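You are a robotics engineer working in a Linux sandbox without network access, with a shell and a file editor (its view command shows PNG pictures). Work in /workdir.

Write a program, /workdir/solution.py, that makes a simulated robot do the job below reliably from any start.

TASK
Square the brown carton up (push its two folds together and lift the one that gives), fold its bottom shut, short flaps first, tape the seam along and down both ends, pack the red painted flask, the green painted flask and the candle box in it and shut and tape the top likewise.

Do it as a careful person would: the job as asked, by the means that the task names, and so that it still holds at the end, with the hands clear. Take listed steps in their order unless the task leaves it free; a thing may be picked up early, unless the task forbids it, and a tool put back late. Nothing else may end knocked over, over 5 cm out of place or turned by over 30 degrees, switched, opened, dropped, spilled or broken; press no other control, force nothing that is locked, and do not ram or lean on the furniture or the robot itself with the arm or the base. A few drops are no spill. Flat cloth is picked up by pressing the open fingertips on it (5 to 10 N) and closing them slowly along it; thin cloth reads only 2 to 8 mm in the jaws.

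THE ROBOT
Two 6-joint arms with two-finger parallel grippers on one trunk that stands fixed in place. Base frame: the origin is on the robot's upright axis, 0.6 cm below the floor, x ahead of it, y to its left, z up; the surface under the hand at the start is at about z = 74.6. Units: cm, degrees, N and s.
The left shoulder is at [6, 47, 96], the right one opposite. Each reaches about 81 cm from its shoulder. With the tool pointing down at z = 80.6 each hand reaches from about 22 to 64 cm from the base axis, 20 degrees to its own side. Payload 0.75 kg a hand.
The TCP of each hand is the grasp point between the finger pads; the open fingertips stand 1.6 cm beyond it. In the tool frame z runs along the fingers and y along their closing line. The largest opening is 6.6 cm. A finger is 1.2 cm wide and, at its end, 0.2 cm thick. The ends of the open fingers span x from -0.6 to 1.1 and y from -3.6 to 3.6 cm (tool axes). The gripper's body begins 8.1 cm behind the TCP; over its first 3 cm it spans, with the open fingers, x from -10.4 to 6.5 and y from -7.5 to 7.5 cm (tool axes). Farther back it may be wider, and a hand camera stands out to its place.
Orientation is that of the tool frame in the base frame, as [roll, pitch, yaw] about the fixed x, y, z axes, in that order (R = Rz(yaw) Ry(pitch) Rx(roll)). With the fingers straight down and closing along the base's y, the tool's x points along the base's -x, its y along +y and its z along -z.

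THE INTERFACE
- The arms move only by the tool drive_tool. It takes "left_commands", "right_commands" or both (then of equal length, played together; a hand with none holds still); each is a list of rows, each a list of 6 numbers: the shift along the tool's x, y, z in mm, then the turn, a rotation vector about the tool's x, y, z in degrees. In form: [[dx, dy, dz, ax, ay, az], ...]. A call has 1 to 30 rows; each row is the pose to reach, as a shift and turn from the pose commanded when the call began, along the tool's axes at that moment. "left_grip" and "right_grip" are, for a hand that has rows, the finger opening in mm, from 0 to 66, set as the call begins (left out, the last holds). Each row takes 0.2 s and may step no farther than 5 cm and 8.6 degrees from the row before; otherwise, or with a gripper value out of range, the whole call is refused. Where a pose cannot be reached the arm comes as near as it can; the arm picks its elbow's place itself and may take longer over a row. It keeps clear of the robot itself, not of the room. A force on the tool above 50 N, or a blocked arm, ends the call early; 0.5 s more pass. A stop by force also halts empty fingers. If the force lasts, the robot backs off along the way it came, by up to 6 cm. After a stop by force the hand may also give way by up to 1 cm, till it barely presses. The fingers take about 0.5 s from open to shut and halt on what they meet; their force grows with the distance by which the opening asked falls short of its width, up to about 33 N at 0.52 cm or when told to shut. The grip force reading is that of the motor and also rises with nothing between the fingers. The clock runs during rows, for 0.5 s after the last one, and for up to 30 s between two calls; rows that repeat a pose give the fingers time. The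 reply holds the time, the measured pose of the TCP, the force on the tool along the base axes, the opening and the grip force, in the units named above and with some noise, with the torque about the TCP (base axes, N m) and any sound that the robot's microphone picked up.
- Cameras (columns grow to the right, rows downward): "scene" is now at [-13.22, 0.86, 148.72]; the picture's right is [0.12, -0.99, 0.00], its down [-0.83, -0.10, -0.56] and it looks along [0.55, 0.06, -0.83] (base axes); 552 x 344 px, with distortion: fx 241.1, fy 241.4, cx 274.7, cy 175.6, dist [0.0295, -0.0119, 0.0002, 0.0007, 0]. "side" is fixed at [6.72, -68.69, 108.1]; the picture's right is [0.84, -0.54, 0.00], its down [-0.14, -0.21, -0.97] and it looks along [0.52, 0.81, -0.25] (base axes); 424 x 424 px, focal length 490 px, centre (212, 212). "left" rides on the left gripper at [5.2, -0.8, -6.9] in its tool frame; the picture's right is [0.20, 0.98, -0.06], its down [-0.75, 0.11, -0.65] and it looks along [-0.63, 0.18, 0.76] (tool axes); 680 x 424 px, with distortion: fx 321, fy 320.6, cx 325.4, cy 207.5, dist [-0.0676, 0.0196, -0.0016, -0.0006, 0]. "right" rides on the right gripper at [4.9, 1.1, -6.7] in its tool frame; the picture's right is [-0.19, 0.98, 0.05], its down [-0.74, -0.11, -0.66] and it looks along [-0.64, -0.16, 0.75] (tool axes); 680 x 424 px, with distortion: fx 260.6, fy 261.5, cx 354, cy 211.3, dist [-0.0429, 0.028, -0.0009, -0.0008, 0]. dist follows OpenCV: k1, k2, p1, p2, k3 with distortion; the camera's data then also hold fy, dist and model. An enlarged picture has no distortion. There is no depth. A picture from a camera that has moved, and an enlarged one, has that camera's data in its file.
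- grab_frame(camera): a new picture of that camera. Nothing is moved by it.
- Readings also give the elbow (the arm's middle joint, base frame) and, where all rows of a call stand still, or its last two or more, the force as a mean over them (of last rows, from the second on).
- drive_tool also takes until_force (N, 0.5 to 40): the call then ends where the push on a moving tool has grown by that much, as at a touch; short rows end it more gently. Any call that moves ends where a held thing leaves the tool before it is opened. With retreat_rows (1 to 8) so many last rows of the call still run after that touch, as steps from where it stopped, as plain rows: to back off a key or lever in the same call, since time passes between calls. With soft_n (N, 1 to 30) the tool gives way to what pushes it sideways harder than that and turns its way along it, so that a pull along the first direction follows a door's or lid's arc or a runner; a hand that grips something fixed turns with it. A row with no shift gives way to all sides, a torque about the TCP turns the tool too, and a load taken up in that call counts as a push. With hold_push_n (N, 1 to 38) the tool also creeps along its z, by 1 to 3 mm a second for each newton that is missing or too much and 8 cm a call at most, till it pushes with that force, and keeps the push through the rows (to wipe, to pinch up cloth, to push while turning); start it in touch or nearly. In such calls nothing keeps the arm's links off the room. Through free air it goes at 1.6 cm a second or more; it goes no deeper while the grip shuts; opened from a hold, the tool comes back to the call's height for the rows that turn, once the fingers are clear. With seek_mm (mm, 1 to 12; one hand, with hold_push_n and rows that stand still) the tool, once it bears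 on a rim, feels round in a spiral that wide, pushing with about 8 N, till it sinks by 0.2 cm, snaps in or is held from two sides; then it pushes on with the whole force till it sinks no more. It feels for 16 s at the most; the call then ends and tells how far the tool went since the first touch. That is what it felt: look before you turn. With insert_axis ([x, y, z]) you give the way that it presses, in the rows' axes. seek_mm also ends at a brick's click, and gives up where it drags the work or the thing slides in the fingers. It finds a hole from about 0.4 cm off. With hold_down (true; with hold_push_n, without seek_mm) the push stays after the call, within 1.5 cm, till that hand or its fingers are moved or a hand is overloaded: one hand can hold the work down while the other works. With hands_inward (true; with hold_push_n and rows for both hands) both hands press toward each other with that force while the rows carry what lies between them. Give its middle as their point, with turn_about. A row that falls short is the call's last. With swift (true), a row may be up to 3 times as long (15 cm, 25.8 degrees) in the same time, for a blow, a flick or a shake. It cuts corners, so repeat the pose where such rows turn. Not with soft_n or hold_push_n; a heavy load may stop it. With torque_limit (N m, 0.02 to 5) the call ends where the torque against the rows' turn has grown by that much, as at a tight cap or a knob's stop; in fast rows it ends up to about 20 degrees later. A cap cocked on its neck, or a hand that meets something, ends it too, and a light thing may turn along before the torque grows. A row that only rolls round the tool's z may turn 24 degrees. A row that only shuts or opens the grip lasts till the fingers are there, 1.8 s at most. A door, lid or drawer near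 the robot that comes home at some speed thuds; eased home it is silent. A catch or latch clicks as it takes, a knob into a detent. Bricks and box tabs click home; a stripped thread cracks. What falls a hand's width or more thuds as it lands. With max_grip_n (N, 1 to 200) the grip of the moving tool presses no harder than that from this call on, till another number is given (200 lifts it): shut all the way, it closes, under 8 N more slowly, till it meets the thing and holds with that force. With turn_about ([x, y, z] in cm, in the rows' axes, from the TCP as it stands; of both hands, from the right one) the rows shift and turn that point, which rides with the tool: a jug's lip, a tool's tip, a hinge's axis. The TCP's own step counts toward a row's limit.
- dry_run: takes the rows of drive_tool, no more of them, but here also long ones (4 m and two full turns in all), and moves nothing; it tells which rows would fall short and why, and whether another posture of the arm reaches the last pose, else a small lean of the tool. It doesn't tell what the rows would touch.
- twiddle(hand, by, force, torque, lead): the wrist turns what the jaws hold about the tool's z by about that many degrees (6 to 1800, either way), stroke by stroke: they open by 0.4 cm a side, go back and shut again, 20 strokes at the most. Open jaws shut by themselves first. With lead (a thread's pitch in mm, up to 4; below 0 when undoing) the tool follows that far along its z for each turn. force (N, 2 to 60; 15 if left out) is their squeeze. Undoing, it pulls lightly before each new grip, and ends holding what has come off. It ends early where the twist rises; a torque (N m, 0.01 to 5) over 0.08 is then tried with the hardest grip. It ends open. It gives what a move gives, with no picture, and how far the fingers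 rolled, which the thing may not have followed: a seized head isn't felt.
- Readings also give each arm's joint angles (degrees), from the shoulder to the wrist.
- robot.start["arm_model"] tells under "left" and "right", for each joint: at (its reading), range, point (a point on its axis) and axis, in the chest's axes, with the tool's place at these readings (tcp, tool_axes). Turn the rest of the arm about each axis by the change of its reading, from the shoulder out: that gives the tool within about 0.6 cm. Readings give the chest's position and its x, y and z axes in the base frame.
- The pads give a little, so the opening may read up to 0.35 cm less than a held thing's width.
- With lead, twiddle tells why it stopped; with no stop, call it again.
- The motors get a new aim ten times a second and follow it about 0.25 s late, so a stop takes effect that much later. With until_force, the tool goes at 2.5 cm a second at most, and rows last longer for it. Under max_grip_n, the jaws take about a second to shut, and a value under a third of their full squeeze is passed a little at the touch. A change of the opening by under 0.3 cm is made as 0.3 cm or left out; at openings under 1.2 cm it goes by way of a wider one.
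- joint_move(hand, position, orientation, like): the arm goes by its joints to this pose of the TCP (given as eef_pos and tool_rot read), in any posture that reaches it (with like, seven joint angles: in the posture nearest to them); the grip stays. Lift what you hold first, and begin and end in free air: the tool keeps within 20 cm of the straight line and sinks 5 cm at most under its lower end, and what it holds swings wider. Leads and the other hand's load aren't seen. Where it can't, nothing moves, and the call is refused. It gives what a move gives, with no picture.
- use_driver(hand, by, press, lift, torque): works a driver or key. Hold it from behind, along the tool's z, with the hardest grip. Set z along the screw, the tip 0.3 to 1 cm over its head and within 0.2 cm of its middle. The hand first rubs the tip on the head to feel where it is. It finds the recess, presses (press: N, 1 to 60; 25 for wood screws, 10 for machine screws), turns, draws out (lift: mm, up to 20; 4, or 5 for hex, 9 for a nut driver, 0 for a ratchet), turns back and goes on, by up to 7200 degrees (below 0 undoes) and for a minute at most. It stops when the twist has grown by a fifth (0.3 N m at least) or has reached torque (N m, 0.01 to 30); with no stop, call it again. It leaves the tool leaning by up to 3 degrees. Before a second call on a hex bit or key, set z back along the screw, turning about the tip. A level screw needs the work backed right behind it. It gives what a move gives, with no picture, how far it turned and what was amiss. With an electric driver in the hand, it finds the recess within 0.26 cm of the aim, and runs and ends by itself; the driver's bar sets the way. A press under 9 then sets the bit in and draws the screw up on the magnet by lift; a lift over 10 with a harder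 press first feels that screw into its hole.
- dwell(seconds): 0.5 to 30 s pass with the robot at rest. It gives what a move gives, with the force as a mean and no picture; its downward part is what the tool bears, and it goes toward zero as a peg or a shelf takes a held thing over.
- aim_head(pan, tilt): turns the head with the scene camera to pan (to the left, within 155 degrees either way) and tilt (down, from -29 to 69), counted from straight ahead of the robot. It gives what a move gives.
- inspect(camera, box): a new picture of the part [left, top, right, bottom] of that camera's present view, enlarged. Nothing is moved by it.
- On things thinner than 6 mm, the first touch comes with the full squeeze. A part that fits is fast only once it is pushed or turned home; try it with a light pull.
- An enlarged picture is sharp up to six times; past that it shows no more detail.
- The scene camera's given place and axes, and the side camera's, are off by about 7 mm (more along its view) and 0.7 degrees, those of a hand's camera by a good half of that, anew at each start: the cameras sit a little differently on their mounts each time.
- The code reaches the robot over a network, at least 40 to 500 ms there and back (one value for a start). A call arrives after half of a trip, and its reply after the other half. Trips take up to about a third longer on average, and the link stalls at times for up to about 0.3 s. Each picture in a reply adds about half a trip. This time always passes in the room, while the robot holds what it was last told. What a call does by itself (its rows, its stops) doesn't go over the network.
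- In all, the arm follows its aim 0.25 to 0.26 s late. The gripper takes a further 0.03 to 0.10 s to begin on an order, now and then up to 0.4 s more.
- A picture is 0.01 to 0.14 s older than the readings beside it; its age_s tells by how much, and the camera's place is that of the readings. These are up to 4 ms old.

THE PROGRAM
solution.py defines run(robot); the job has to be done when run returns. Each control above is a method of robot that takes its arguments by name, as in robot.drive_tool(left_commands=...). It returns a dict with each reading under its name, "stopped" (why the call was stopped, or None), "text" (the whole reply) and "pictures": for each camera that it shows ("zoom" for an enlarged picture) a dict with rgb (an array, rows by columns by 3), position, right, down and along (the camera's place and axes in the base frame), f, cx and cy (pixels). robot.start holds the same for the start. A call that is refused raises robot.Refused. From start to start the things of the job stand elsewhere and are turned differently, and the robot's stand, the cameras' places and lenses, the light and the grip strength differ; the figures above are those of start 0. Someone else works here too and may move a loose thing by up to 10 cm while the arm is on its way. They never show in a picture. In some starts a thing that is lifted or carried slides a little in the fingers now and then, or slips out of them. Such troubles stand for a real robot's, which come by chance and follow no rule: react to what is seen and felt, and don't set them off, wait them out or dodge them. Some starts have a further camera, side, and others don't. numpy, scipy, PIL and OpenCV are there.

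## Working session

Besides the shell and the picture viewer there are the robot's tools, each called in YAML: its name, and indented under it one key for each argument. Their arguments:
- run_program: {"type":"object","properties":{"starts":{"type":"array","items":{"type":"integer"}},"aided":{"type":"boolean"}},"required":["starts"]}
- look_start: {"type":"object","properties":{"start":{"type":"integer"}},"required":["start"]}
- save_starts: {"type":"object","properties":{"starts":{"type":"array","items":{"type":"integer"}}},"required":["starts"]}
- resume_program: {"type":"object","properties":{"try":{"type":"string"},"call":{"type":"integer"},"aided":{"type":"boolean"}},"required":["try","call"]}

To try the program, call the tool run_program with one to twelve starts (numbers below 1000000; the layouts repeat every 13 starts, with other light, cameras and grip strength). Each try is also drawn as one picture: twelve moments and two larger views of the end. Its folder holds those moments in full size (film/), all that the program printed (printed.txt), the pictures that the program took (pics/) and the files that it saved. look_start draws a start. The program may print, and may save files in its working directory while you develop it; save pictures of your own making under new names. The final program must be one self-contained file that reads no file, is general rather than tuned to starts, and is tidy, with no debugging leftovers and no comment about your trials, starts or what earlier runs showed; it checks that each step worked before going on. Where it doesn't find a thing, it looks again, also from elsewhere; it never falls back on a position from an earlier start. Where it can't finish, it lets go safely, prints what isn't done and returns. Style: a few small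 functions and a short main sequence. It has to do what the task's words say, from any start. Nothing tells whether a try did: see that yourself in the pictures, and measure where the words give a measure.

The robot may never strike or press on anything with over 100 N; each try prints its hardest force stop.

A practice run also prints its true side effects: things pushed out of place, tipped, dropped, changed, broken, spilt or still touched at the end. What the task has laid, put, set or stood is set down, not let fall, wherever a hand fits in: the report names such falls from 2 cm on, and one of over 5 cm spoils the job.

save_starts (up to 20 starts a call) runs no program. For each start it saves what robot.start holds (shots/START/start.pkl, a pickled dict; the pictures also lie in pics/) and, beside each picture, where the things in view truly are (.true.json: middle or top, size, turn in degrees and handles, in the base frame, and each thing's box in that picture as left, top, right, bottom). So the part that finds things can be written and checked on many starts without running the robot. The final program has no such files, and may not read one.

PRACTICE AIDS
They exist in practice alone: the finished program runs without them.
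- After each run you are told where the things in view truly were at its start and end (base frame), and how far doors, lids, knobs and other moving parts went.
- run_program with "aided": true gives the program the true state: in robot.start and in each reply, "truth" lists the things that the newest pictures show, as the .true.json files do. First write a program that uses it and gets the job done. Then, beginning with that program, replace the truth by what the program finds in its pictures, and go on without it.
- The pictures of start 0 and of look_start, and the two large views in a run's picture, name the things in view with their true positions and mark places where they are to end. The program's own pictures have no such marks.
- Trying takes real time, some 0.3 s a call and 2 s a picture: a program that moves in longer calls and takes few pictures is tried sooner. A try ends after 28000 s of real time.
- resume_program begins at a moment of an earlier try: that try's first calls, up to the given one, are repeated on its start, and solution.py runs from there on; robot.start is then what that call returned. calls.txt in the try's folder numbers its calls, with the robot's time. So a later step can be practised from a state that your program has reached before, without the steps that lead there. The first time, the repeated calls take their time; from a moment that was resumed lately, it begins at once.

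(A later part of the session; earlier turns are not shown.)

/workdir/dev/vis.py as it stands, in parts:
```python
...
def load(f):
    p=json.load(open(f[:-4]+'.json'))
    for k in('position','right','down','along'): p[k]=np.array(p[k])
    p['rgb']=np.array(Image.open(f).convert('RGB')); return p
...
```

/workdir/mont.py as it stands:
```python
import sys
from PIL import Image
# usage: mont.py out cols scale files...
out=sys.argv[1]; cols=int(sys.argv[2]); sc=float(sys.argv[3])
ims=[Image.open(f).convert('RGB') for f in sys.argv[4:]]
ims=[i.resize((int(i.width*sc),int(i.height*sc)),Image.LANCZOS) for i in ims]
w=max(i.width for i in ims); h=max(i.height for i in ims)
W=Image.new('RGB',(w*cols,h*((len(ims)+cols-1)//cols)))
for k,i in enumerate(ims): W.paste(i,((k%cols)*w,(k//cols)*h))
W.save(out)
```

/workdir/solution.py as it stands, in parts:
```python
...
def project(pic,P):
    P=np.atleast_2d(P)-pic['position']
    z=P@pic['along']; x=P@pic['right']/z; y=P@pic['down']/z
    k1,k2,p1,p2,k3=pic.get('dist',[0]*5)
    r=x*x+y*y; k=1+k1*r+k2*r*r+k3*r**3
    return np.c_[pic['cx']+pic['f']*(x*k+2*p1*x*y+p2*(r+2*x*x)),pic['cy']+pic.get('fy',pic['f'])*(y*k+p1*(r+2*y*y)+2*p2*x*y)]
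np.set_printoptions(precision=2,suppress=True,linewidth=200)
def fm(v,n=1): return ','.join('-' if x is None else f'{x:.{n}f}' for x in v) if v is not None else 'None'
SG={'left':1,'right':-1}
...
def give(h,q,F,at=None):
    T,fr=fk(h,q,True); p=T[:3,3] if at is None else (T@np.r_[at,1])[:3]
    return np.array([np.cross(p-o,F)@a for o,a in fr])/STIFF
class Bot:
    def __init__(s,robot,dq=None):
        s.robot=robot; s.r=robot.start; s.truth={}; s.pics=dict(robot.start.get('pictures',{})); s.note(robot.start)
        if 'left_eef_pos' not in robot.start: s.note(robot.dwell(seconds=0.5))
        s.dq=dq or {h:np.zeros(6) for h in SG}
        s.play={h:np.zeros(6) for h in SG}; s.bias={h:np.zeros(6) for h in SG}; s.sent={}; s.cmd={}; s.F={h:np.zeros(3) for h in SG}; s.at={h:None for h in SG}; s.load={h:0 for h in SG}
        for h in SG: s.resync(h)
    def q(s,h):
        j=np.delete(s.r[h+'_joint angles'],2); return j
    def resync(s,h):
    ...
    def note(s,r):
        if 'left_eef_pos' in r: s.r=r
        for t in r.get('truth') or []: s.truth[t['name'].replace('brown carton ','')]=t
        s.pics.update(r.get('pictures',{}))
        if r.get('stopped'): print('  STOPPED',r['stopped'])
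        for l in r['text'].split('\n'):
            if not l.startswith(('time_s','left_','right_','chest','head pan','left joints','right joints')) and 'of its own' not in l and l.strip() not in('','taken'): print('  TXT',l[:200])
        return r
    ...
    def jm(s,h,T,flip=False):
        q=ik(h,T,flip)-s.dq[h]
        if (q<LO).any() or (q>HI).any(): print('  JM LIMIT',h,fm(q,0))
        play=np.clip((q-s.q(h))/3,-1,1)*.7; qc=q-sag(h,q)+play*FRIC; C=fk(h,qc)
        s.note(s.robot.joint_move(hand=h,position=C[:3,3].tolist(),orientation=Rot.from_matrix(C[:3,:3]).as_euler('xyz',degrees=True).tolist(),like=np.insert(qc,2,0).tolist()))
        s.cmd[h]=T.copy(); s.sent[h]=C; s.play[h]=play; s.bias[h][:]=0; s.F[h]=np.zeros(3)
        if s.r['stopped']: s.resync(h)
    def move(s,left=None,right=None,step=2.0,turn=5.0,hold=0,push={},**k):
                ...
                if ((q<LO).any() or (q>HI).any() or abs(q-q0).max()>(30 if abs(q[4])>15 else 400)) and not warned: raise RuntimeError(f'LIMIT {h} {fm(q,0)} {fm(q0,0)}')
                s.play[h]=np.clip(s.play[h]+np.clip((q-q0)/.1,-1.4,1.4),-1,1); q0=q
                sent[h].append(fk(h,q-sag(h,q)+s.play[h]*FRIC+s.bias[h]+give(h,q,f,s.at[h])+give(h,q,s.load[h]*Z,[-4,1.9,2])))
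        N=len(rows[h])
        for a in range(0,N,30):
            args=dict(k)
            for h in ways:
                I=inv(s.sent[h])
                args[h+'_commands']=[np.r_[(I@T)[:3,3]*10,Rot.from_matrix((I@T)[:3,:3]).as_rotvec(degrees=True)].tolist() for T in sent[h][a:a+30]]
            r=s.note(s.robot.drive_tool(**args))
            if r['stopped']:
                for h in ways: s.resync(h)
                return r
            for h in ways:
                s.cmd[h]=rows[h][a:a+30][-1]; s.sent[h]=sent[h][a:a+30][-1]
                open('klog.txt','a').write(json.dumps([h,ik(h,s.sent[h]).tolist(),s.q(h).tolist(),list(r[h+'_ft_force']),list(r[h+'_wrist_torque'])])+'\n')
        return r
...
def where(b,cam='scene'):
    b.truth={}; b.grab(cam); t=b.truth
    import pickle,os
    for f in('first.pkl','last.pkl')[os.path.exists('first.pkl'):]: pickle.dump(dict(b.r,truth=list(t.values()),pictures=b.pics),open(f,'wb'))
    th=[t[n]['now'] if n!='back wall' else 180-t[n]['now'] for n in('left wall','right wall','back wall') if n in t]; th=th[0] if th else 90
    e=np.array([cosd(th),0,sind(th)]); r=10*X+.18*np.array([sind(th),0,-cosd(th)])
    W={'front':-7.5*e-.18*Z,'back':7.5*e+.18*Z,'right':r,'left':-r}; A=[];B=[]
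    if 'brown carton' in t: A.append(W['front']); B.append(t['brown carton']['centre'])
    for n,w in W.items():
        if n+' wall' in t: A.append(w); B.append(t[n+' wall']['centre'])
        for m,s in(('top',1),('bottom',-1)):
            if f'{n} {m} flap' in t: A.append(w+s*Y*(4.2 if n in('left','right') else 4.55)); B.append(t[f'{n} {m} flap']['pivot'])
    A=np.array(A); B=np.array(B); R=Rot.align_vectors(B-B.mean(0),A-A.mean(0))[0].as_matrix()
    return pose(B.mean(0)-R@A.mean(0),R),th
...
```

```bash
mkdir -p /workdir/src; cd /workdir
cat > src/a_base.py <<'EOF'
import cv2
import numpy as np
from scipy.ndimage import gaussian_filter, map_coordinates
from scipy.optimize import least_squares
from scipy.spatial.transform import Rotation

# ---------------------------------------------------------------- geometry (cm, degrees, N)

X, Y, Z = np.eye(3)
NONE = np.zeros(3)
DOWN = np.diag([-1., 1, -1])
TIP = 1.6  # fingertips beyond the TCP
inv, norm = np.linalg.inv, np.linalg.norm


class Failed(Exception):
    """A step could not be done."""


def cosd(a):
    return np.cos(np.radians(a))


def sind(a):
    return np.sin(np.radians(a))


def wrap(a, period=360):
    return (a + period / 2) % period - period / 2


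def heading(v):
    return np.degrees(np.arctan2(v[1], v[0]))


def rot(axis, a):
    return cv2.Rodrigues(np.radians(a) / norm(axis) * np.asarray(axis, float))[0]


def rotvec(R):
    return Rotation.from_matrix(R).as_rotvec(degrees=True)


def turned(v):
    return cv2.Rodrigues(np.radians(np.asarray(v, float)))[0]


def pose(p=NONE, R=np.eye(3)):
    T = np.eye(4)
    T[:3, :3], T[:3, 3] = R, p
    return T


def place(T, points):
    return np.asarray(points, float) @ T[:3, :3].T + T[:3, 3]


def shift(T, d):
    return pose(d) @ T


def blend(A, B, k):
    return pose(A[:3, 3] + k * (B - A)[:3, 3], A[:3, :3] @ turned(k * rotvec(A[:3, :3].T @ B[:3, :3])))


def tips(frame, p, toward, tilt, roll=0):
    """TCP pose with the fingertips at p of a frame, pointing toward a heading, tilted from straight down."""
    return frame @ pose(p, rot(Z, toward) @ rot(Y, -tilt) @ DOWN @ rot(Z, roll)) @ pose(-TIP * Z)


# ---------------------------------------------------------------- the arms

SIDE = {"left": 1, "right": -1}
SHOULDER = {hand: np.array([6, 47 * s, 96.]) for hand, s in SIDE.items()}
UPPER, FORE, PALM, KINK = 30.58, 30., 20., 11.25
LOW = np.array([-175, -104, 22, -175, -105, -175.])
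HIGH = np.array([175, 70, 178, 175, 126, 175.])
PLAY = np.array([.12, .84, .52, .27, .27, .25])  # how far friction leaves each joint behind
SAG = np.array([0, .6, .45, .65, .4, 0])  # droop for 30 cm of lever
STIFF = np.array([130, 400, 400, 120, 120, 15.])  # N cm a degree


def chain(hand, q):
    """TCP pose for six joint angles, and a point and the axis of each joint."""
    s, S = SIDE[hand], SHOULDER[hand]
    A = rot(Z, -s * q[0])
    E = S + UPPER * (A @ rot(Y, q[1] + KINK))[:, 2]
    C = A @ rot(Y, q[1] + q[2])
    W = E + FORE * C[:, 2]
    D = C @ rot(Z, -s * q[3])
    G = D @ rot(Y, q[4]) @ rot(Z, -s * q[5])
    axes = [-s * Z, A[:, 1], A[:, 1], -s * C[:, 2], D[:, 1], -s * G[:, 2]]
    return pose(W + PALM * G[:, 2], G), np.array([S, S, E, W, W, W]), np.array(axes)


def forward(hand, q):
    return chain(hand, q)[0]


def inverse(hand, T, flip=False):
    """Joint angles for a TCP pose; flip takes the posture with the wrist bent the other way."""
    s = SIDE[hand]
    w = T[:3, 3] - PALM * T[:3, 2] - SHOULDER[hand]
    d = min(norm(w), UPPER + FORE - .01)
    rise = np.degrees(np.arctan2(norm(w[:2]), w[2]) - np.arccos((UPPER**2 + d * d - FORE**2) / (2 * UPPER * d)))
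    bend = 180 - np.degrees(np.arccos((UPPER**2 + FORE**2 - d * d) / (2 * UPPER * FORE)))
    M = (rot(Z, heading(w)) @ rot(Y, rise + bend)).T @ T[:3, :3]
    a, b, c = heading(M[:, 2]), np.degrees(np.arccos(np.clip(M[2, 2], -1, 1))), heading([-M[2, 0], M[2, 1]])
    if flip:
        a, b, c = wrap(a + 180), -b, wrap(c + 180)
    return np.array([-s * heading(w), rise - KINK, bend + KINK, -s * a, b, -s * c])


def leeway(hand, way, flip):
    """Degrees by which a row of poses keeps off the joint limits and off the straight wrist."""
    Q = np.array([inverse(hand, T, flip) for T in way])
    if len(Q) > 1 and abs(np.diff(Q, axis=0)).max() > 150:
        return -99.
    return min((Q - LOW).min(), (HIGH - Q).min(), abs(Q[:, 4]).min() - 5)


def best_leeway(hand, way):
    return max(leeway(hand, way, False), leeway(hand, way, True))


class Arm:
    """What is known of one arm and what it was last told."""

    def __init__(self, hand):
        self.hand = hand
        self.zero = np.zeros(6)  # true minus read joint angles
        self.trim = np.zeros(6)  # measured rest of the lag
        self.play = np.zeros(6)  # side of its friction band that each joint is on
        self.force, self.point = NONE, TIP * Z  # push on the work, and where on the tool it acts
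        self.load, self.middle = 0., NONE  # weight carried, and where on the tool it acts
        self.goal = self.sent = None

    def command(self, q):
        """Pose to ask for so that the soft joints end up at q while they bear their loads."""
        q = q - self.zero
        T, points, axes = chain(self.hand, q)

        def torque(at, force):
            return (np.cross(at - points, force) * axes).sum(1)

        mass = np.array([(T[:3, 3] + points[3]) / 2] * 3 + [T[:3, 3]] * 3)
        loads = torque(place(T, self.point), self.force) + torque(place(T, self.middle), self.load * Z)
        return forward(self.hand, q + SAG * torque(mass, Z) / 30 + loads / STIFF + self.play * PLAY + self.trim)


class Arms:
    """Moves the hands through true poses, making up for joint offsets, friction and give."""

    def __init__(self, robot):
        self.robot, self.heard = robot, []
        self.arm = {hand: Arm(hand) for hand in SIDE}
        self.now = robot.dwell(seconds=.5)
        for hand in SIDE:
            self.restart(hand)

    def read(self, hand):
        return np.delete(self.now[hand + "_joint angles"], 2)

    def at(self, hand):
        return forward(hand, self.read(hand) + self.arm[hand].zero)

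    def goal(self, hand):
        return forward(hand, self.arm[hand].goal)

    def opening(self, hand):
        return self.now[hand + "_grip_width"]

    def restart(self, hand):
        """Go on from where the hand has got to."""
        arm = self.arm[hand]
        arm.force, arm.play, arm.trim = NONE, np.zeros(6), np.zeros(6)
        arm.goal = self.read(hand) + arm.zero
        arm.sent = arm.command(arm.goal)

    def anchor(self, hand):
        """Give the present goal as an absolute pose, so that later rows count from a known one."""
        arm = self.arm[hand]
        T = arm.command(arm.goal)
        angles = Rotation.from_matrix(T[:3, :3]).as_euler("xyz", degrees=True)
        self.now = self.robot.joint_move(hand=hand, position=T[:3, 3].tolist(), orientation=angles.tolist(),
                                         like=np.insert(arm.goal - arm.zero, 2, 0).tolist())
        arm.sent = T

    def drive(self, rows, **options):
        """Play rows of (joint angles, push) for one hand or both."""
        count = max(map(len, rows.values()))
        for first in range(0, count, 30):
            for hand, way in rows.items():
                arm, commands = self.arm[hand], []
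                back = inv(arm.sent)
                for i in range(first, min(first + 30, count)):
                    q, arm.force = way[min(i, len(way) - 1)]
                    arm.play = np.clip(arm.play + np.clip((q - arm.goal) / .1, -1.4, 1.4), -1, 1)
                    arm.goal, arm.sent = q, arm.command(q)
                    step = back @ arm.sent
                    commands.append([*map(float, 10 * step[:3, 3]), *map(float, rotvec(step[:3, :3]))])
                options[hand + "_commands"] = commands
            self.now = self.robot.drive_tool(**options)
            self.heard += [line for line in self.now["text"].splitlines() if line.startswith("heard")]
            if self.now["stopped"]:
                for hand in rows:
                    self.restart(hand)
                raise Failed(f"the arm was stopped: {self.now['stopped']}")

    def move(self, left=None, right=None, step=2., turn=5., push=None, hold=0, **options):
        """Go in straight lines through one pose or a list; push gives a hand's force, for all or for each."""
        ways = {h: np.reshape(w, (-1, 4, 4)) for h, w in (("left", left), ("right", right)) if w is not None}
        forces = {h: np.reshape((push or {}).get(h, NONE), (-1, 3)) for h in ways}
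        last = {h: (self.goal(h), self.arm[h].force) for h in ways}
        rows = {h: [] for h in ways}
        for i in range(max(map(len, ways.values()))):
            aims = {h: (ways[h][:i + 1][-1], forces[h][:i + 1][-1]) for h in ways}
            count = 1
            for h, (T, force) in aims.items():
                change = inv(last[h][0]) @ T
                length = norm(change[:3, 3]) + norm(force - last[h][1]) / 4
                count = max(count, int(np.ceil(max(length / step, norm(rotvec(change[:3, :3])) / turn))))
            for h, (T, force) in aims.items():
                for k in np.linspace(0, 1, count + 1)[1:]:
                    q = inverse(h, blend(last[h][0], T, k), self.arm[h].goal[4] < 0)
                    rows[h].append((q, last[h][1] + k * (force - last[h][1])))
            last = aims
        self.drive({h: way + way[-1:] * hold for h, way in rows.items()}, **options)

    def sweep(self, hand, T, flip, point, step):
        """Rows that take a point of the tool straight to its place in T while the wrist joints turn evenly."""
        start, end = self.arm[hand].goal, inverse(hand, T, flip)
        a, b = place(self.goal(hand), point), place(T, point)
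        count = int(max(norm(b - a) / step, abs(end - start).max() / (3 * step))) + 1
        while True:
            way = [start]
            for k in np.linspace(0, 1, count + 1)[1:]:
                q = start + k * (end - start)
                for _ in range(8):
                    now, points, axes = chain(hand, q)
                    J = np.radians(np.cross(axes[:3], place(now, point) - points[:3])).T
                    miss = a + k * (b - a) - place(now, point)
                    q[:3] += np.linalg.solve(J.T @ J + 1e-3 * np.eye(3), J.T @ miss)
                    q[2] = max(q[2], min(LOW[2] + 6, start[2], end[2]))
                way.append(q)
            turns = [forward(hand, q)[:3, :3] for q in way]
            if max(norm(rotvec(A.T @ B)) for A, B in zip(turns, turns[1:])) < 6.5:
                return [(q, NONE) for q in way[1:]]
            count += count // 4 + 1

    def fly(self, left=None, right=None, step=3., point=NONE, **options):
        """Go through free air to the first of some poses, in the posture that suits them all."""
        rows = {}
        for hand, way in (("left", left), ("right", right)):
            if way is not None:
                way = np.reshape(way, (-1, 4, 4))
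                flip = leeway(hand, way, False) < min(15, leeway(hand, way, True) - 1)
                rows[hand] = self.sweep(hand, way[0], flip, point, step)
        self.drive(rows, **options)
        for hand in rows:
            if abs(self.read(hand) + self.arm[hand].zero - self.arm[hand].goal).max() > 20:
                self.anchor(hand)

    def grip(self, hand, mm, **options):
        self.drive({hand: [(self.arm[hand].goal, self.arm[hand].force)] * 4}, **{hand + "_grip": mm}, **options)

    def park(self, *hands, **options):
        """Take the hands out of the head camera's view of the work."""
        self.fly(**{h: pose([32, 40 * SIDE[h], 108], DOWN) for h in hands}, **options)

EOF
cat > src/c_steps.py <<'EOF'

# ---------------------------------------------------------------- shutting and taping

HALF = np.array([10.18, 7.68])  # the walls' middle planes
BOARD, FLAP, WALL = .36, 7.6, 9.1
ON_FLAPS, ON_BOTTOM = WALL + FLAP, WALL + BOARD / 2  # height of the upper creases over the table
GUN_GRIP = pose([-4.6, -1.87, .4], rot(Y, -27) @ DOWN)
ROLLER = np.array([14.5, -5.2, .15])


def flap_axes(side, a):
    """Directions along a flap that is folded in by a, and out of its outer face."""
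    return Z * cosd(a) - side * sind(a), side * cosd(a) + Z * sind(a)


def on_flap(side, a, r, off=BOARD / 2):
    """Point of the box frame r from a flap's crease and off its middle plane."""
    along, out = flap_axes(side, a)
    return np.r_[side[:2] * HALF, -.35 * abs(side[0])] + r * along + off * out


def fold_short_flaps(arms, box):
    """Both hands push the short flaps in; the right one's open fingers end up holding both."""
    def left(a, off=.6, up=0):
        return tips(box, on_flap(X, a, 4.6, off) + 2 * Y + up * Z, 180, 52)

    def right(a, off=BOARD / 2, up=0):
        p = on_flap(-X, a, 6.5, off) + [3.3, 2, up]
        return tips(box, p, -90, np.interp(p[2], [0, 7], [0, 14]))

    def force(side, a, size):
        return -box[:3, :3] @ flap_axes(side, a)[1] * size * min(1, a / 20)

    arms.fly([left(0, 2.5, 7), left(95)], [right(0, 2.5, 4), right(90)], left_grip=0, right_grip=66)
    arms.move(left(0, 2.5), right(0, 2.5), step=1.)
    A = [0, 15, 30, 50]
    arms.move([left(a) for a in A], [right(a) for a in A], step=.7,
              push={"left": [force(X, a, 4.5) for a in A], "right": [force(-X, a, 4) for a in A]})
    dbg('short 50')
    A = [65, 80, 97]
    arms.move(left=[left(a) for a in A], step=.7, push={"left": [force(X, a, 5) for a in A]})
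    A = [65, 80, 90]
    arms.move(right=[right(a) for a in A], step=.7, push={"right": [force(-X, a, 5) for a in A]})
    dbg('short 90')
    arms.move(left=shift(left(97, up=3), 9 * box[:3, 0]), step=1.2)


def brace(box):
    """Pose in which the left hand's open fingers bear on the left flap, clear of the seam."""
    return tips(box, [0, -5.3, .6], 120, 55, 0)


def fold_long_flaps(arms, box):
    """The left hand folds its flap over the held short ones by a pinch; the right hand pushes the other down."""
    def pinch(a, back=0):
        along, out = flap_axes(-Y, a)
        z = -X * sind(60) - along * cosd(60)
        return box @ pose(on_flap(-Y, a, 5.8, 0) + (6.5 + back) * X, np.c_[np.cross(out, z), out, z])

    def right(a, off=.6, up=0):
        return tips(box, on_flap(Y, a, 5.5, off) - 1.5 * X + up * Z, -90, 45)

    R = box[:3, :3]
    arms.fly(left=[pinch(0, 8), pinch(62)], left_grip=45)
    arms.move(left=pinch(0), step=1.)
    arms.grip("left", 0)
    dbg('pinch')
    A = [15, 30, 45, 62]
    arms.move(left=[pinch(a) for a in A], push={"left": [-4 * R @ sum(flap_axes(-Y, a)) for a in A]}, step=.7)
    dbg('long 1')
    arms.move(right=tips(box, [-3, 2, 10], -90, 20))
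    arms.fly(right=[right(0, 2.5, 5), right(90)], right_grip=30)
    arms.move(right=right(0, 2.5))
    A = [0, 15, 30, 45]
    arms.move(right=[right(a) for a in A], step=.7,
              push={"right": [-min(7, a / 3) * R @ flap_axes(Y, a)[1] for a in A]})
    dbg('long 2')
    arms.move(left=pinch(45), step=.7)
    arms.grip("left", 20)
    arms.move(left=pinch(45, 8))
    A = [60, 75, 90]
    arms.move(right=[right(a) for a in A], step=.7, push={"right": [-7 * R @ flap_axes(Y, a)[1] for a in A]})
    dbg('long 2 flat')
    arms.fly(left=[tips(box, [6, -6, 10], 120, 55), brace(box)], left_grip=0)
    arms.move(left=tips(box, on_flap(-Y, 20, 5, 2), 120, 55))
    A = [35, 50, 70, 90]
    arms.move(left=[tips(box, on_flap(-Y, a, 5, .6), 120, 55) for a in A], step=.7,
              push={"left": [-7 * R @ flap_axes(-Y, a)[1] * (a > 40) for a in A]})
    dbg('both flat')
    arms.move(*[shift(arms.goal(h), R @ [0, -5 * s, 11]) for h, s in SIDE.items()], step=1.2)


def gun_at(box, s, z, lean):
    """TCP pose with the roller's axis at s along the seam and z over the creases, the gun leaning forward."""
    R = rot(Y, lean) @ np.c_[-Z, -X, Y]
    return box @ pose([s, 0, z] - R @ ROLLER, R) @ GUN_GRIP


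def take_gun(arms, gun):
    G = gun @ GUN_GRIP
    arms.fly(right=[shift(G, 12 * Z), G], right_grip=50)
    arms.move(right=shift(G, 3 * Z))
    arms.move(right=shift(G, .3 * Z), step=.7)
    arms.grip("right", 0)
    arm = arms.arm["right"]
    arm.load, arm.middle, arm.point = 5, np.array([-4, 1.9, 2]), place(inv(GUN_GRIP), ROLLER)
    arms.move(right=shift(G, 4 * Z), step=.8)
    arms.move(right=shift(G, 30 * Z))


def put_gun_back(arms, gun):
    G = gun @ GUN_GRIP
    arms.fly(right=[shift(G, 34 * Z), G], step=2.)
    arms.move(right=shift(G, 4 * Z))
    arms.move(right=G, step=.6)
    arm = arms.arm["right"]
    arm.load, arm.point = 0, TIP * Z
    arms.move(right=G)
    arms.grip("right", 50)
    arms.move(right=shift(G, 12 * Z))


def tape_seam(arms, box):
    """One strip from the far end wall along the seam and down the near one, while the left hand holds the box."""
    def roll(*points, push=NONE, step=.6):
        arms.move(right=[gun_at(box, *p) for p in points], push={"right": box[:3, :3] @ push}, step=step)

    def straddle(z):
        return tips(box, [6.5, 0, z], 180, 50)

    end, top, foot = HALF[0] + BOARD / 2 + 1.2, BOARD / 2 + 1.2, -4.4
    roller = arms.arm["right"].point
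    arms.fly(left=[straddle(11), straddle(0)], left_grip=66)
    arms.move(left=straddle(6.5))
    arms.move(left=straddle(.6), push={"left": -14 * Z}, step=.7)
    arms.fly(right=[gun_at(box, -end - 3, 5, 0), gun_at(box, -end, foot, 0), gun_at(box, 0, top, 0), gun_at(box, 10, top, 0)], step=2.)
    roll((-end - 1.5, foot, 0), step=1.2)
    roll((-end, foot, 0), (-end, -.6, 0), push=3.5 * X)
    dbg('start wall')
    roll((-end - .2, top + 1.2, 0), (-9.4, top + 1.2, 0))
    roll((-9.4, top - .2, 0), (0, top - .2, 0), push=-6 * Z)
    dbg('mid')
    arms.move(left=straddle(4), step=1.2)
    arms.move(left=tips(box, [5, -6, 4], 130, 55), left_grip=0)
    arms.move(left=shift(brace(box), 2 * Z))
    arms.move(left=brace(box), push={"left": -16 * Z}, step=.7)
    roll((9.6, top - .2, 0), push=-6 * Z)
    dbg('end')
    roll((9.6, top + 1.5, 0))
    arms.fly(right=[gun_at(box, end + 1.2, top + 1, 45), gun_at(box, end, foot, 45)], point=roller, step=1.)
    dbg('corner')
    roll((end + 1, -.8, 45))
    roll((end, -.8, 45), (end, foot, 45), push=-3.5 * X)
    dbg('far wall')
    roll((end + 2, foot, 45), (end + 6, top + 6, 45), step=1.2)
    dbg('cut')
    arms.move(left=shift(brace(box), box[:3, :3] @ [0, -6, 6]))
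    arms.park("left")


def turn_over(arms, box, table, spot):
    """Squeeze the long walls between the open hands, lift, roll half a turn and set the box down on its bottom."""
    def hands(frame, k=0, gap=0.):
        return [tips(frame, -s * (HALF[1] + BOARD / 2 + .3 + gap) * Y, 90 * s, 60 + 60 * k, 180) for s in SIDE.values()]

    def carry(frames, K, step):
        left, right = zip(*map(hands, frames, K))
        arms.move(left, right, step=step, turn=4., push={h: 11 * s * box[:3, 1] for h, s in SIDE.items()})

    depth = 5.2
    start = box @ pose(-depth * Z)
    end = shift(spot, (depth + BOARD / 2) * Z)
    K = np.linspace(0, 1, 19)
    lifted = [blend(shift(start, 5.5 * Z), shift(end, 11.5 * Z), k) for k in K]
    ways = [[start] + [T @ pose(R=rot(Y, a * k)) for T, k in zip(lifted, K)] + [end @ pose(R=rot(Y, a))] for a in (180, -180)]
    K = np.r_[0, K, 1]
    way = max(ways, key=lambda way: min(map(best_leeway, SIDE, zip(*map(hands, way, K)))))
    print('#', [list(map(best_leeway, SIDE, zip(*map(hands, way, K)))) for way in ways])
    arms.fly(*zip(hands(shift(start, 14 * Z), gap=6), *map(hands, way, K)), left_grip=66, right_grip=66)
    arms.move(*hands(start, gap=2))
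    arms.move(*hands(start), step=.7)
    carry(way[:1], K[:1], .5)
    dbg('squeeze')
    carry(way[1:2], K[1:2], .8)
    dbg('lift')
    carry(way[2:11], K[2:11], 1.)
    dbg('half')
    carry(way[11:-1], K[11:-1], 1.)
    dbg('full')
    carry(way[-1:], K[-1:], .6)
    dbg('down')
    arms.move(*hands(way[-1], 1, 2), step=.7)
    arms.move(*hands(shift(way[-1], 18 * Z), 1, 7))
    arms.park(*SIDE)


def stand_up(arms, tube, spot):
    """Pinch the upper bottom flap of the lying tube and stand the tube at the spot, bottom up."""
    grip = pose([3, -8.3, HALF[1]], rot(Z, 20) @ np.c_[X, -Z, Y])
    end = spot @ pose((ON_FLAPS - WALL / 2) * Z, rot(X, -90))
    yaw = wrap(heading(spot[:3, 0]) - heading(tube[:3, 0]))
    a, b = tube[:3, 3] + 8 * Z, end[:3, 3] + 3 * Z
    way = [tube] + [pose(a + k * (b - a), rot(Z, k * yaw) @ tube[:3, :3] @ rot(X, -90 * min(1, 1.5 * k)))
                    for k in np.linspace(0, 1, 13)] + [end]
    grip = max((grip @ pose(R=rot(Z, a)) for a in (0, 180)), key=lambda g: best_leeway("right", [T @ g for T in way]))
    way = [T @ grip for T in way]
    print('#', best_leeway("right", way))
    before = shift(way[0], -6 * tube[:3, 1])
    arms.fly(right=[shift(before, 12 * Z), before] + way, right_grip=40)
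    arms.move(right=before)
    arms.move(right=way[0], step=1.2)
    arms.grip("right", 0)
    arms.move(right=way[1], step=1.)
    arms.move(right=way[2:-1])
    arms.move(right=shift(way[-1], .1 * Z), step=.6)
    dbg('stood')
    arms.grip("right", 25)
    arms.move(right=shift(way[-1], 8 * Z))
    arms.park("right")

EOF
cat > src/dbg.py <<'EOF'

# ---- debugging
import pickle,os,json
np.set_printoptions(precision=2,suppress=True,linewidth=200)
def fm(v,n=1): return ','.join('-' if x is None else f'{x:.{n}f}' for x in v) if v is not None else 'None'
def dproject(pic,P):
    P=np.atleast_2d(P)-pic['position']; z=P@pic['along']
    return np.c_[pic['cx']+pic['f']*(P@pic['right'])/z,pic['cy']+pic['f']*(P@pic['down'])/z]
class Spy:
    def __init__(s,robot):
        s.robot=robot; s.start=robot.start; s.Refused=robot.Refused; s.truth={}; s.pics={}; s.note(robot.start); s.arms=None; s.n=0; s.snd=''
    def note(s,r):
        for t in r.get('truth') or []: s.truth[t['name'].replace('brown carton ','')]=t
        s.pics.update(r.get('pictures',{}))
        if r.get('stopped'): print('  STOPPED',r['stopped'])
        for l in r['text'].split('\n'):
            if l.startswith('heard'): s.snd=getattr(s,'snd','')+l[6:]
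            elif not l.startswith(('time_s','left_','right_','chest','head pan','left joints','right joints')) and 'of its own' not in l and l.strip() not in('','taken'): print('  TXT',l[:200])
        return r
    def __getattr__(s,n):
        def f(**k):
            s.n+=1
            if n=='joint_move': print('  jm',k['hand'])
            return s.note(getattr(s.robot,n)(**k))
        return f
    def zoom(s,cam,P,rad):
        if cam not in s.pics or cam in SIDE:
            try: s.grab_frame(camera=cam)
            except s.Refused: return s.zoom('scene',P,rad)
        pic=s.pics[cam]; u,v=dproject(pic,np.array(P,float))[0]; H,W=pic['rgb'].shape[:2]
        r=rad*pic['f']/((np.array(P)-pic['position'])@pic['along'])
        try: return s.inspect(camera=cam,box=[max(0,int(u-r*W/H)),max(0,int(v-r)),min(W,int(u+r*W/H)),min(H,int(v+r))])['pictures']['zoom']
        except s.Refused: pass
_drive=Arms.drive
def drive(self,rows,**k):
    for h,w in rows.items():
        Q=np.array([self.arm[h].goal]+[q for q,f in w])-self.arm[h].zero
        m=np.minimum(Q-LOW,HIGH-Q); i=m.min(1).argmin()
        if m.min()<3 or abs(np.diff(Q,axis=0)).max()>25:
            import traceback; print('# LIMIT',h,fm(Q[i],0),'jump %.0f'%abs(np.diff(Q,axis=0)).max(),[t.line[:60] for t in traceback.extract_stack()[-4:-2]])
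    return _drive(self,rows,**k)
Arms.drive=drive
ZOOM=['side',np.array([41,-3,88.]),22]
def dbg(tag,pic=True):
    s=SPY; a=s.arms
    if pic and ZOOM[0]:
        p=s.zoom(*ZOOM)
        if p: im=p['rgb'][...,::-1].copy(); cv2.putText(im,tag,(4,20),0,.7,(0,0,255),2); cv2.imwrite(f'd{s.n:04d}.jpg',im)
    t=s.truth; c=t.get('brown carton',{})
    print(f'{tag} [{s.n}] C',fm(c.get('centre')),c.get('yaw'),c.get('tilt'),'W',fm([t.get('right wall',t.get('left wall',{})).get('now')],0),*[fm([t.get(f'{n} {m} flap',{}).get('now') for n in('left','right','front','back')],0) for m in('bottom','top')],*['e'+fm((a.at(h)-a.goal(h))[:3,3]) for h in SIDE],s.snd); s.snd=''
def true_carton():
    s=SPY; s.truth={k:v for k,v in s.truth.items() if 'wall' not in k and 'flap' not in k and k!='brown carton'}; s.grab_frame(camera='scene'); t=s.truth
    for f in('first.pkl','last.pkl')[os.path.exists('first.pkl'):]: pickle.dump(dict(s.arms.now,truth=list(t.values()),pictures=s.pics),open(f,'wb'))
    th=[t[n]['now'] if n!='back wall' else 180-t[n]['now'] for n in('left wall','right wall','back wall') if n in t]; th=th[0] if th else 90
    e=np.array([cosd(th),0,sind(th)]); r=10*X+.18*np.array([sind(th),0,-cosd(th)])
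    W={'front':-7.5*e-.18*Z,'back':7.5*e+.18*Z,'right':r,'left':-r}; A=[];B=[]
    if 'brown carton' in t: A.append(W['front']); B.append(t['brown carton']['centre'])
    for n,w in W.items():
        if n+' wall' in t: A.append(w); B.append(t[n+' wall']['centre'])
        for m,k in(('top',1),('bottom',-1)):
            if f'{n} {m} flap' in t: A.append(w+k*Y*(4.2 if n in('left','right') else 4.55)); B.append(t[f'{n} {m} flap']['pivot'])
    A=np.array(A); B=np.array(B); R=Rotation.align_vectors(B-B.mean(0),A-A.mean(0))[0].as_matrix()
    return pose(B.mean(0)-R@A.mean(0),R),th
def true_box():
    C,th=true_carton(); yaw=160+wrap(heading(C[:3,0])-160,180)
    return pose(C[:3,3]+4.55*Z,rot(Z,yaw))
def begin(robot,zero=None):
    global SPY
    SPY=Spy(robot); arms=SPY.arms=Arms(SPY)
    if zero:
        for h in SIDE: arms.arm[h].zero=np.array(zero[h]); arms.restart(h)
    return arms
DQ2={'left':[-.2,.4,-.5,1.8,-.8,-5.2],'right':[.1,.4,-.5,-.6,.8,1.9]}
EOF
cat > src/t.py <<'EOF'
def run(robot):
    arms=begin(robot,DQ2); table=74.9; fake=hasattr(type(robot),'fake')
    spot=pose([41,-3.3,table],rot(Z,160)); gun=pose([47.0,-41.7,77.8],rot(Z,-9))
    see=lambda z: shift(spot,z*Z) if fake else true_box()
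    for h in SIDE: arms.anchor(h)
    arms.move(*[shift(arms.goal(h),max(0,104-arms.goal(h)[2,3])*Z) for h in SIDE]); arms.park(*SIDE)
    tube=pose([45,-2,82.8],rot(Z,-90)) if fake else true_carton()[0]
    stand_up(arms,tube,spot)
    box=see(ON_FLAPS); print('# box',fm(box[:3,3]),heading(box[:3,0]))
    fold_short_flaps(arms,box); fold_long_flaps(arms,box); arms.park(*SIDE); dbg('folded')
    box=see(ON_FLAPS); print('# box',fm(box[:3,3]),heading(box[:3,0]))
    take_gun(arms,gun); tape_seam(arms,box); put_gun_back(arms,gun); arms.park('right'); dbg('taped')
    box=see(ON_FLAPS); print('# box',fm(box[:3,3]),heading(box[:3,0]))
    turn_over(arms,box,table,spot); dbg('over')
    if fake:
        box=see(ON_BOTTOM); print('# low'); fold_short_flaps(arms,box); fold_long_flaps(arms,box); arms.park(*SIDE);take_gun(arms,gun); tape_seam(arms,box); put_gun_back(arms,gun)
EOF
cat > mk.sh <<'EOF'
#!/bin/bash
# mk.sh [test.py] : dev build of solution.py = src/[a-f]_*.py + dbg + test
cd /workdir; cat src/[a-f]_*.py src/dbg.py ${1:-src/t.py} > solution.py; python3 -m py_compile solution.py
EOF
cat > fake.py <<'EOF'
import sys,pickle,runpy,os,glob,io,contextlib,numpy as np
G=runpy.run_path('/workdir/solution.py'); g=G['run'].__globals__
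class Fake:
    fake=1
    class Refused(Exception): pass
    def __init__(s,f):
        s.r=pickle.load(open(f,'rb')); s.r['text']=''; s.r['stopped']=None; s.start=s.r
        for k in('zoom','left','right','side'): s.r['pictures'].setdefault(k,s.r['pictures']['scene'])
    def out(s):
        r=dict(s.r); a=g['SPY'].arms if 'SPY' in g else None
        if a:
            for h,arm in a.arm.items(): r[h+'_joint angles']=np.insert(arm.goal-arm.zero,2,0)
        return r
    def drive_tool(s,**k):
        for h in('left','right'):
            if h+'_commands' in k:
                d=np.array([[0]*6]+k[h+'_commands']); R=[g['turned'](v) for v in d[:,3:]]
                a=max(np.linalg.norm(g['rotvec'](A.T@B)) for A,B in zip(R,R[1:])); l=np.linalg.norm(np.diff(d[:,:3],axis=0),axis=1).max()
                if a>8.5 or l>49: import traceback; print('# ROW',h,round(a,1),round(l),[t.line[:60] for t in traceback.extract_stack()[-7:-5]])
        return s.out()
    def __getattr__(s,n): return lambda **k:s.out()
os.chdir('/tmp'); o=io.StringIO()
try:
    with contextlib.redirect_stdout(o): G['run'](Fake('/workdir/shots/2/start.pkl'))
except Exception as e:
    import traceback; print([t.line[:110] for t in traceback.extract_tb(e.__traceback__)[1:]],repr(e))
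print('\n'.join(l for l in o.getvalue().split('\n') if l.startswith('#')))
EOF
cat > last.sh <<'EOF'
#!/bin/bash
# last.sh cols scale [glob] [run]: montage of a run's debug pictures into /tmp/a.png
d=$(ls -d /workdir/runs/${4}* | sort -V | tail -1)
python3 /workdir/mont.py /tmp/a.png $1 $2 $(eval ls $d/${3:-d*.jpg} | sort -V)
EOF
./mk.sh; python3 fake.py
```

```text
# 33.82082599448094
# box 41.0,-3.3,91.6 160.0
# box 41.0,-3.3,91.6 160.0
# LIMIT left 73,22,92,-58,48,91 jump 66 ['take_gun(arms,gun); tape_seam(arms,box); put_gun_back(arms,g', 'arms.move(left=tips(box, [5, -6, 4], 130, 55), left_grip=0)']
# box 41.0,-3.3,91.6 160.0
# [[np.float64(16.053478056649098), np.float64(13.41911621320375)], [np.float64(15.43435836699129), np.float64(26.339387127777414)]]
# low
# LIMIT left 57,20,115,-156,9,163 jump 324 ["box=see(ON_BOTTOM); print('# low'); fold_short_flaps(arms,bo", 'arms.move(left=tips(box, [5, -6, 4], 130, 55), left_grip=0)']
```

```bash
cd /workdir; python3 - <<'EOF'
f='src/c_steps.py'; s=open(f).read()
s=s.replace("""    arms.move(left=tips(box, [5, -6, 4], 130, 55), left_grip=0)
    arms.move(left=shift(brace(box), 2 * Z))
""","""    arms.fly(left=[shift(brace(box), 3 * Z), brace(box)], left_grip=0, step=2.)
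""")
open(f,'w').write(s)
EOF
./mk.sh; python3 fake.py
```

```text
# 33.82082599448094
# box 41.0,-3.3,91.6 160.0
# box 41.0,-3.3,91.6 160.0
# box 41.0,-3.3,91.6 160.0
# [[np.float64(16.053478056649098), np.float64(13.41911621320375)], [np.float64(15.43435836699129), np.float64(26.339387127777414)]]
# low
```

resume_program:
  try: "019_start2"
  call: 47
  aided: true

```text
start 2: the program crashed; ended at 149 s after 33 calls; force stops 0; side effects: carton left bottom is still touched; carton front bottom is still touched; carton right bottom is still touched; picture: runs/039_start2/film.png
truly, at the start (base frame, cm): brown carton middle [45.2, -2.1, 75.1], turned -90.0 degrees; red painted flask middle [49.3, 22.9, 77.1], turned 73.0 degrees; brown carton inside top [41.2, -2.1, 82.8], turned -90.0 degrees; green painted flask middle [41.1, 27.8, 77.1], turned -84.0 degrees; candle box middle [57.5, 23.0, 77.0], turned -122.0 degrees; order tray middle [49.0, 24.3, 75.8], turned -99.0 degrees; brown carton back bottom flap middle [36.7, -17.1, 76.0], turned to 0.0 degrees (shut 90.0, open 0.0); brown carton front bottom flap middle [36.8, -2.1, 75.1], turned to 0.0 degrees (shut 90.0, open 0.0); brown carton left bottom flap middle [37.2, 0.4, 75.8], turned to 0.0 degrees (shut 90.0, open 0.0); brown carton right bottom flap middle [37.1, -19.6, 75.4], turned to -0.0 degrees (shut 90.0, open 0.0); brown carton back wall middle [45.1, -17.1, 76.0], turned to 178.0 degrees (shut 90.0, open 0.0); brown carton left wall middle [45.2, 0.4, 75.8], turned to 2.0 degrees (shut 90.0, open 0.0); brown carton back top flap middle [53.5, -17.2, 76.0], turned to 0.0 degrees (shut 90.0, open 0.0); brown carton left top flap middle [53.2, 0.3, 75.8], turned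 to 0.0 degrees (shut 90.0, open 0.0); brown carton front top flap middle [53.6, -2.2, 75.1], turned to 0.0 degrees (shut 90.0, open 0.0); checked cloth middle [71.2, 49.9, 77.0], its own corners [[78.0, 49.3, 78.0], [76.5, 41.9, 75.1], [77.1, 43.8, 77.8], [67.5, 60.9, 75.0]], 22% lying open
truly, at the end (base frame, cm): brown carton middle [43.4, 1.7, 87.2], turned 172.0 degrees; red painted flask middle [49.3, 22.9, 77.1], turned 73.0 degrees; brown carton inside top [42.3, -6.0, 91.1], turned 172.0 degrees; green painted flask middle [41.1, 27.8, 77.1], turned -84.0 degrees; candle box middle [57.5, 23.0, 77.0], turned -122.0 degrees; brown carton left bottom flap middle [48.3, -6.6, 91.9], turned to 81.2 degrees (shut 90.0, open 0.0); brown carton back bottom flap middle [40.4, -13.6, 95.4], turned to -1.3 degrees (shut 90.0, open 0.0); brown carton front bottom flap middle [43.4, 2.2, 95.5], turned to -9.3 degrees (shut 90.0, open 0.0); brown carton right bottom flap middle [32.2, -4.6, 95.1], turned to 6.7 degrees (shut 90.0, open 0.0); brown carton back wall middle [40.4, -13.4, 87.0], turned to 93.3 degrees (shut 90.0, open 0.0); brown carton left wall middle [52.0, -7.3, 87.1], turned to 86.7 degrees (shut 90.0, open 0.0); brown carton right wall middle [31.8, -4.5, 87.1], turned to 86.7 degrees (shut 90.0, open 0.0); brown carton back top flap middle [40.5, -13.0, 78.7], turned to 5.9 degrees (shut 90.0, open 0.0); brown carton front top flap middle [43.4, 1.7, 78.8], turned to 0.1 degrees (shut 90.0, open 0.0); brown carton left top flap middle [52.0, -7.2, 79.1], turned to -0.5 degrees (shut 90.0, open 0.0); brown carton right top flap middle [31.8, -4.4, 79.1], turned to -0.0 degrees (shut 90.0, open 0.0)
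truly, parts that move: brown carton back bottom flap turns from 90 (shut) to 0 (open) degrees: 0 at the start, -1.9 to 0.8 on the way, -1.3 at the end; brown carton front bottom flap turns from 90 (shut) to 0 (open) degrees: 0 at the start, -34.2 to 1.3 on the way, -9.3 at the end; brown carton left bottom flap turns from 90 (shut) to 0 (open) degrees: 0 at the start, 0 to 81.2 on the way, 81.2 at the end; brown carton right bottom flap turns from 90 (shut) to 0 (open) degrees: -0 at the start, -0 to 20.4 on the way, 6.7 at the end; brown carton back wall turns from 90 (shut) to 0 (open) degrees: 178 at the start, 45 to 178 on the way, 93.3 at the end; brown carton left wall turns from 90 (shut) to 0 (open) degrees: 2 at the start, 2 to 135 on the way, 86.7 at the end; brown carton back top flap turns from 90 (shut) to 0 (open) degrees: 0 at the start, -2.1 to 5.9 on the way, 5.9 at the end; brown carton left top flap turns from 90 (shut) to 0 (open) degrees: 0 at the start, -0.5 to 0 on the way, -0.5 at the end
  jm left
  jm right
# 34.68067993416802
stood [16] C 43.9,3.9,87.1 160.0 90 W 88 0,-0,1,0 0,-0,0,0 e-0.1,0.1,0.0 e0.0,0.0,-0.1 
# box 41.0,-3.3,91.6 159.7580756985135
short 50 [24] C 44.7,0.9,87.1 167.0 90 W 74 42,15,-12,-2 0,-0,-0,4 e-1.1,-0.4,-0.6 e1.1,-0.9,0.2 
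short 90 [27] C 44.6,-1.6,87.1 -179.0 90 W 60 53,3,-34,-2 0,-0,-1,3 e-1.5,-0.4,-0.7 e2.1,-1.1,3.3 
pinch [32] C 44.8,2.8,87.1 161.0 90 W 86 81,6,-11,-1 -0,-0,6,-0 e0.4,-0.1,0.2 e1.3,-0.6,0.7 
  STOPPED stopped in row 8 (left hand): the arm was blocked; the commanded pose is now the measured one
  TXT stops so far: 1
  TXT stopped in row 8 (left hand): the arm was blocked; the commanded pose is now the measured one
Traceback (most recent call last):
  File "solution.py", line 572, in run
    fold_short_flaps(arms,box); fold_long_flaps(arms,box); arms.park(*SIDE); dbg('folded')
                                ~~~~~~~~~~~~~~~^^^^^^^^^^
  File "solution.py", line 339, in fold_long_flaps
    arms.move(left=[pinch(a) for a in A], push={"left": [-4 * R @ sum(flap_axes(-Y, a)) for a in A]}, step=.7)
    ~~~~~~~~~^^^^^^^^^^^^^^^^^^^^^^^^^^^^^^^^^^^^^^^^^^^^^^^^^^^^^^^^^^^^^^^^^^^^^^^^^^^^^^^^^^^^^^^^^^^^^^^^^
  File "solution.py", line 228, in move
    self.drive({h: way + way[-1:] * hold for h, way in rows.items()}, **options)
    ~~~~~~~~~~^^^^^^^^^^^^^^^^^^^^^^^^^^^^^^^^^^^^^^^^^^^^^^^^^^^^^^^^^^^^^^^^^^
  File "solution.py", line 530, in drive
    return _drive(self,rows,**k)
  File "solution.py", line 208, in drive
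    raise Failed(f"the arm was stopped: {self.now['stopped']}")
<run_path>.Failed: the arm was stopped: stopped in row 8 (left hand): the arm was blocked; the commanded pose is now the measured one
```

```bash
cd /workdir; ./last.sh 5 .8
```

```text
(no output)
```

View /tmp/a.png

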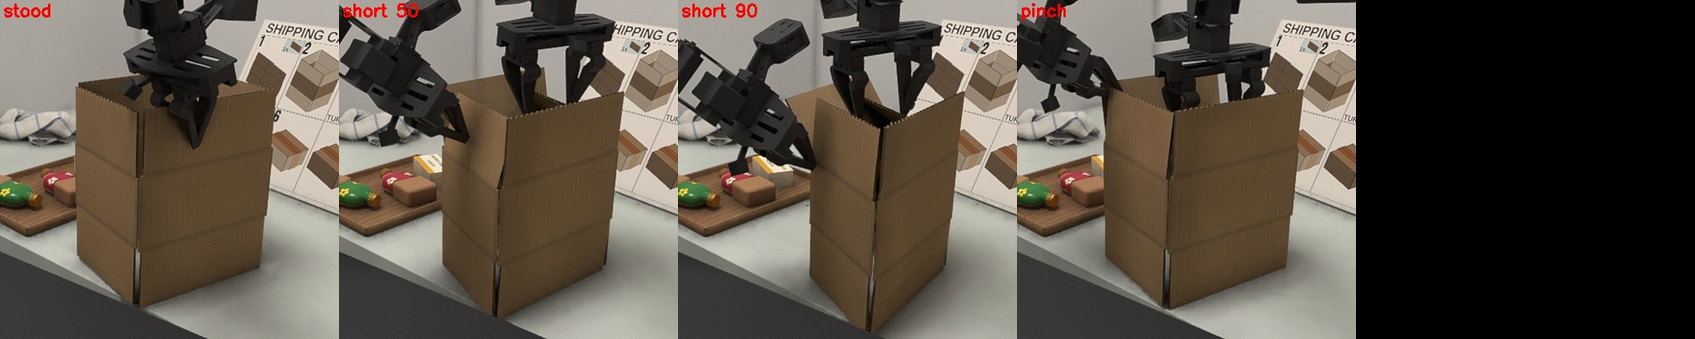

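```bash
cd /workdir; grep -n grab runs/039*/calls.txt | tail -3; cp src/t.py src/t_all.py; cat > src/t.py <<'EOF'
def run(robot):
    arms=begin(robot,DQ2); table=74.9
    for h in SIDE: arms.anchor(h)
    box=true_box(); ZOOM[:]=['scene',box[:3,3],15]
    def left(a, off=.6, up=0):
        return tips(box, on_flap(X, a, 6.2, off) + 2 * Y + up * Z, 180, 52)
    def right(a, off=BOARD / 2, up=0):
        p = on_flap(-X, a, 6.5, off) + [3.3, 2, up]
        return tips(box, p, -90, np.interp(p[2], [0, 7], [0, 14]))
    def force(side, a, size):
        return -box[:3, :3] @ flap_axes(side, a)[1] * size * min(1, a / 20)
    arms.fly([left(0, 2.5, 7), left(95)], [right(0, 2.5, 4), right(90)], left_grip=0, right_grip=66)
    arms.move(left(0, 2.5), right(0, 2.5), step=1.)
    for a in (0,8,16,24,32,40,50):
        arms.move(left(a), right(a), step=.7, push={"left": force(X, a, 4), "right": force(-X, a, 4)})
        dbg(str(a)); print('   ',*[fm(place(inv(box)@arms.at(h),TIP*Z)) for h in SIDE],*[fm(box[:3,:3].T@(arms.arm[h].sent-forward(h,arms.read(h)))[:3,3]) for h in SIDE])
    for a in (65,80,97):
        arms.move(left=left(a), step=.7, push={"left": force(X, a, 4)}); dbg(str(a))
EOF
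./mk.sh
```

```text
53:53 92.7 s grab_frame
62:62 116.2 s grab_frame
67:67 123.0 s grab_frame
```

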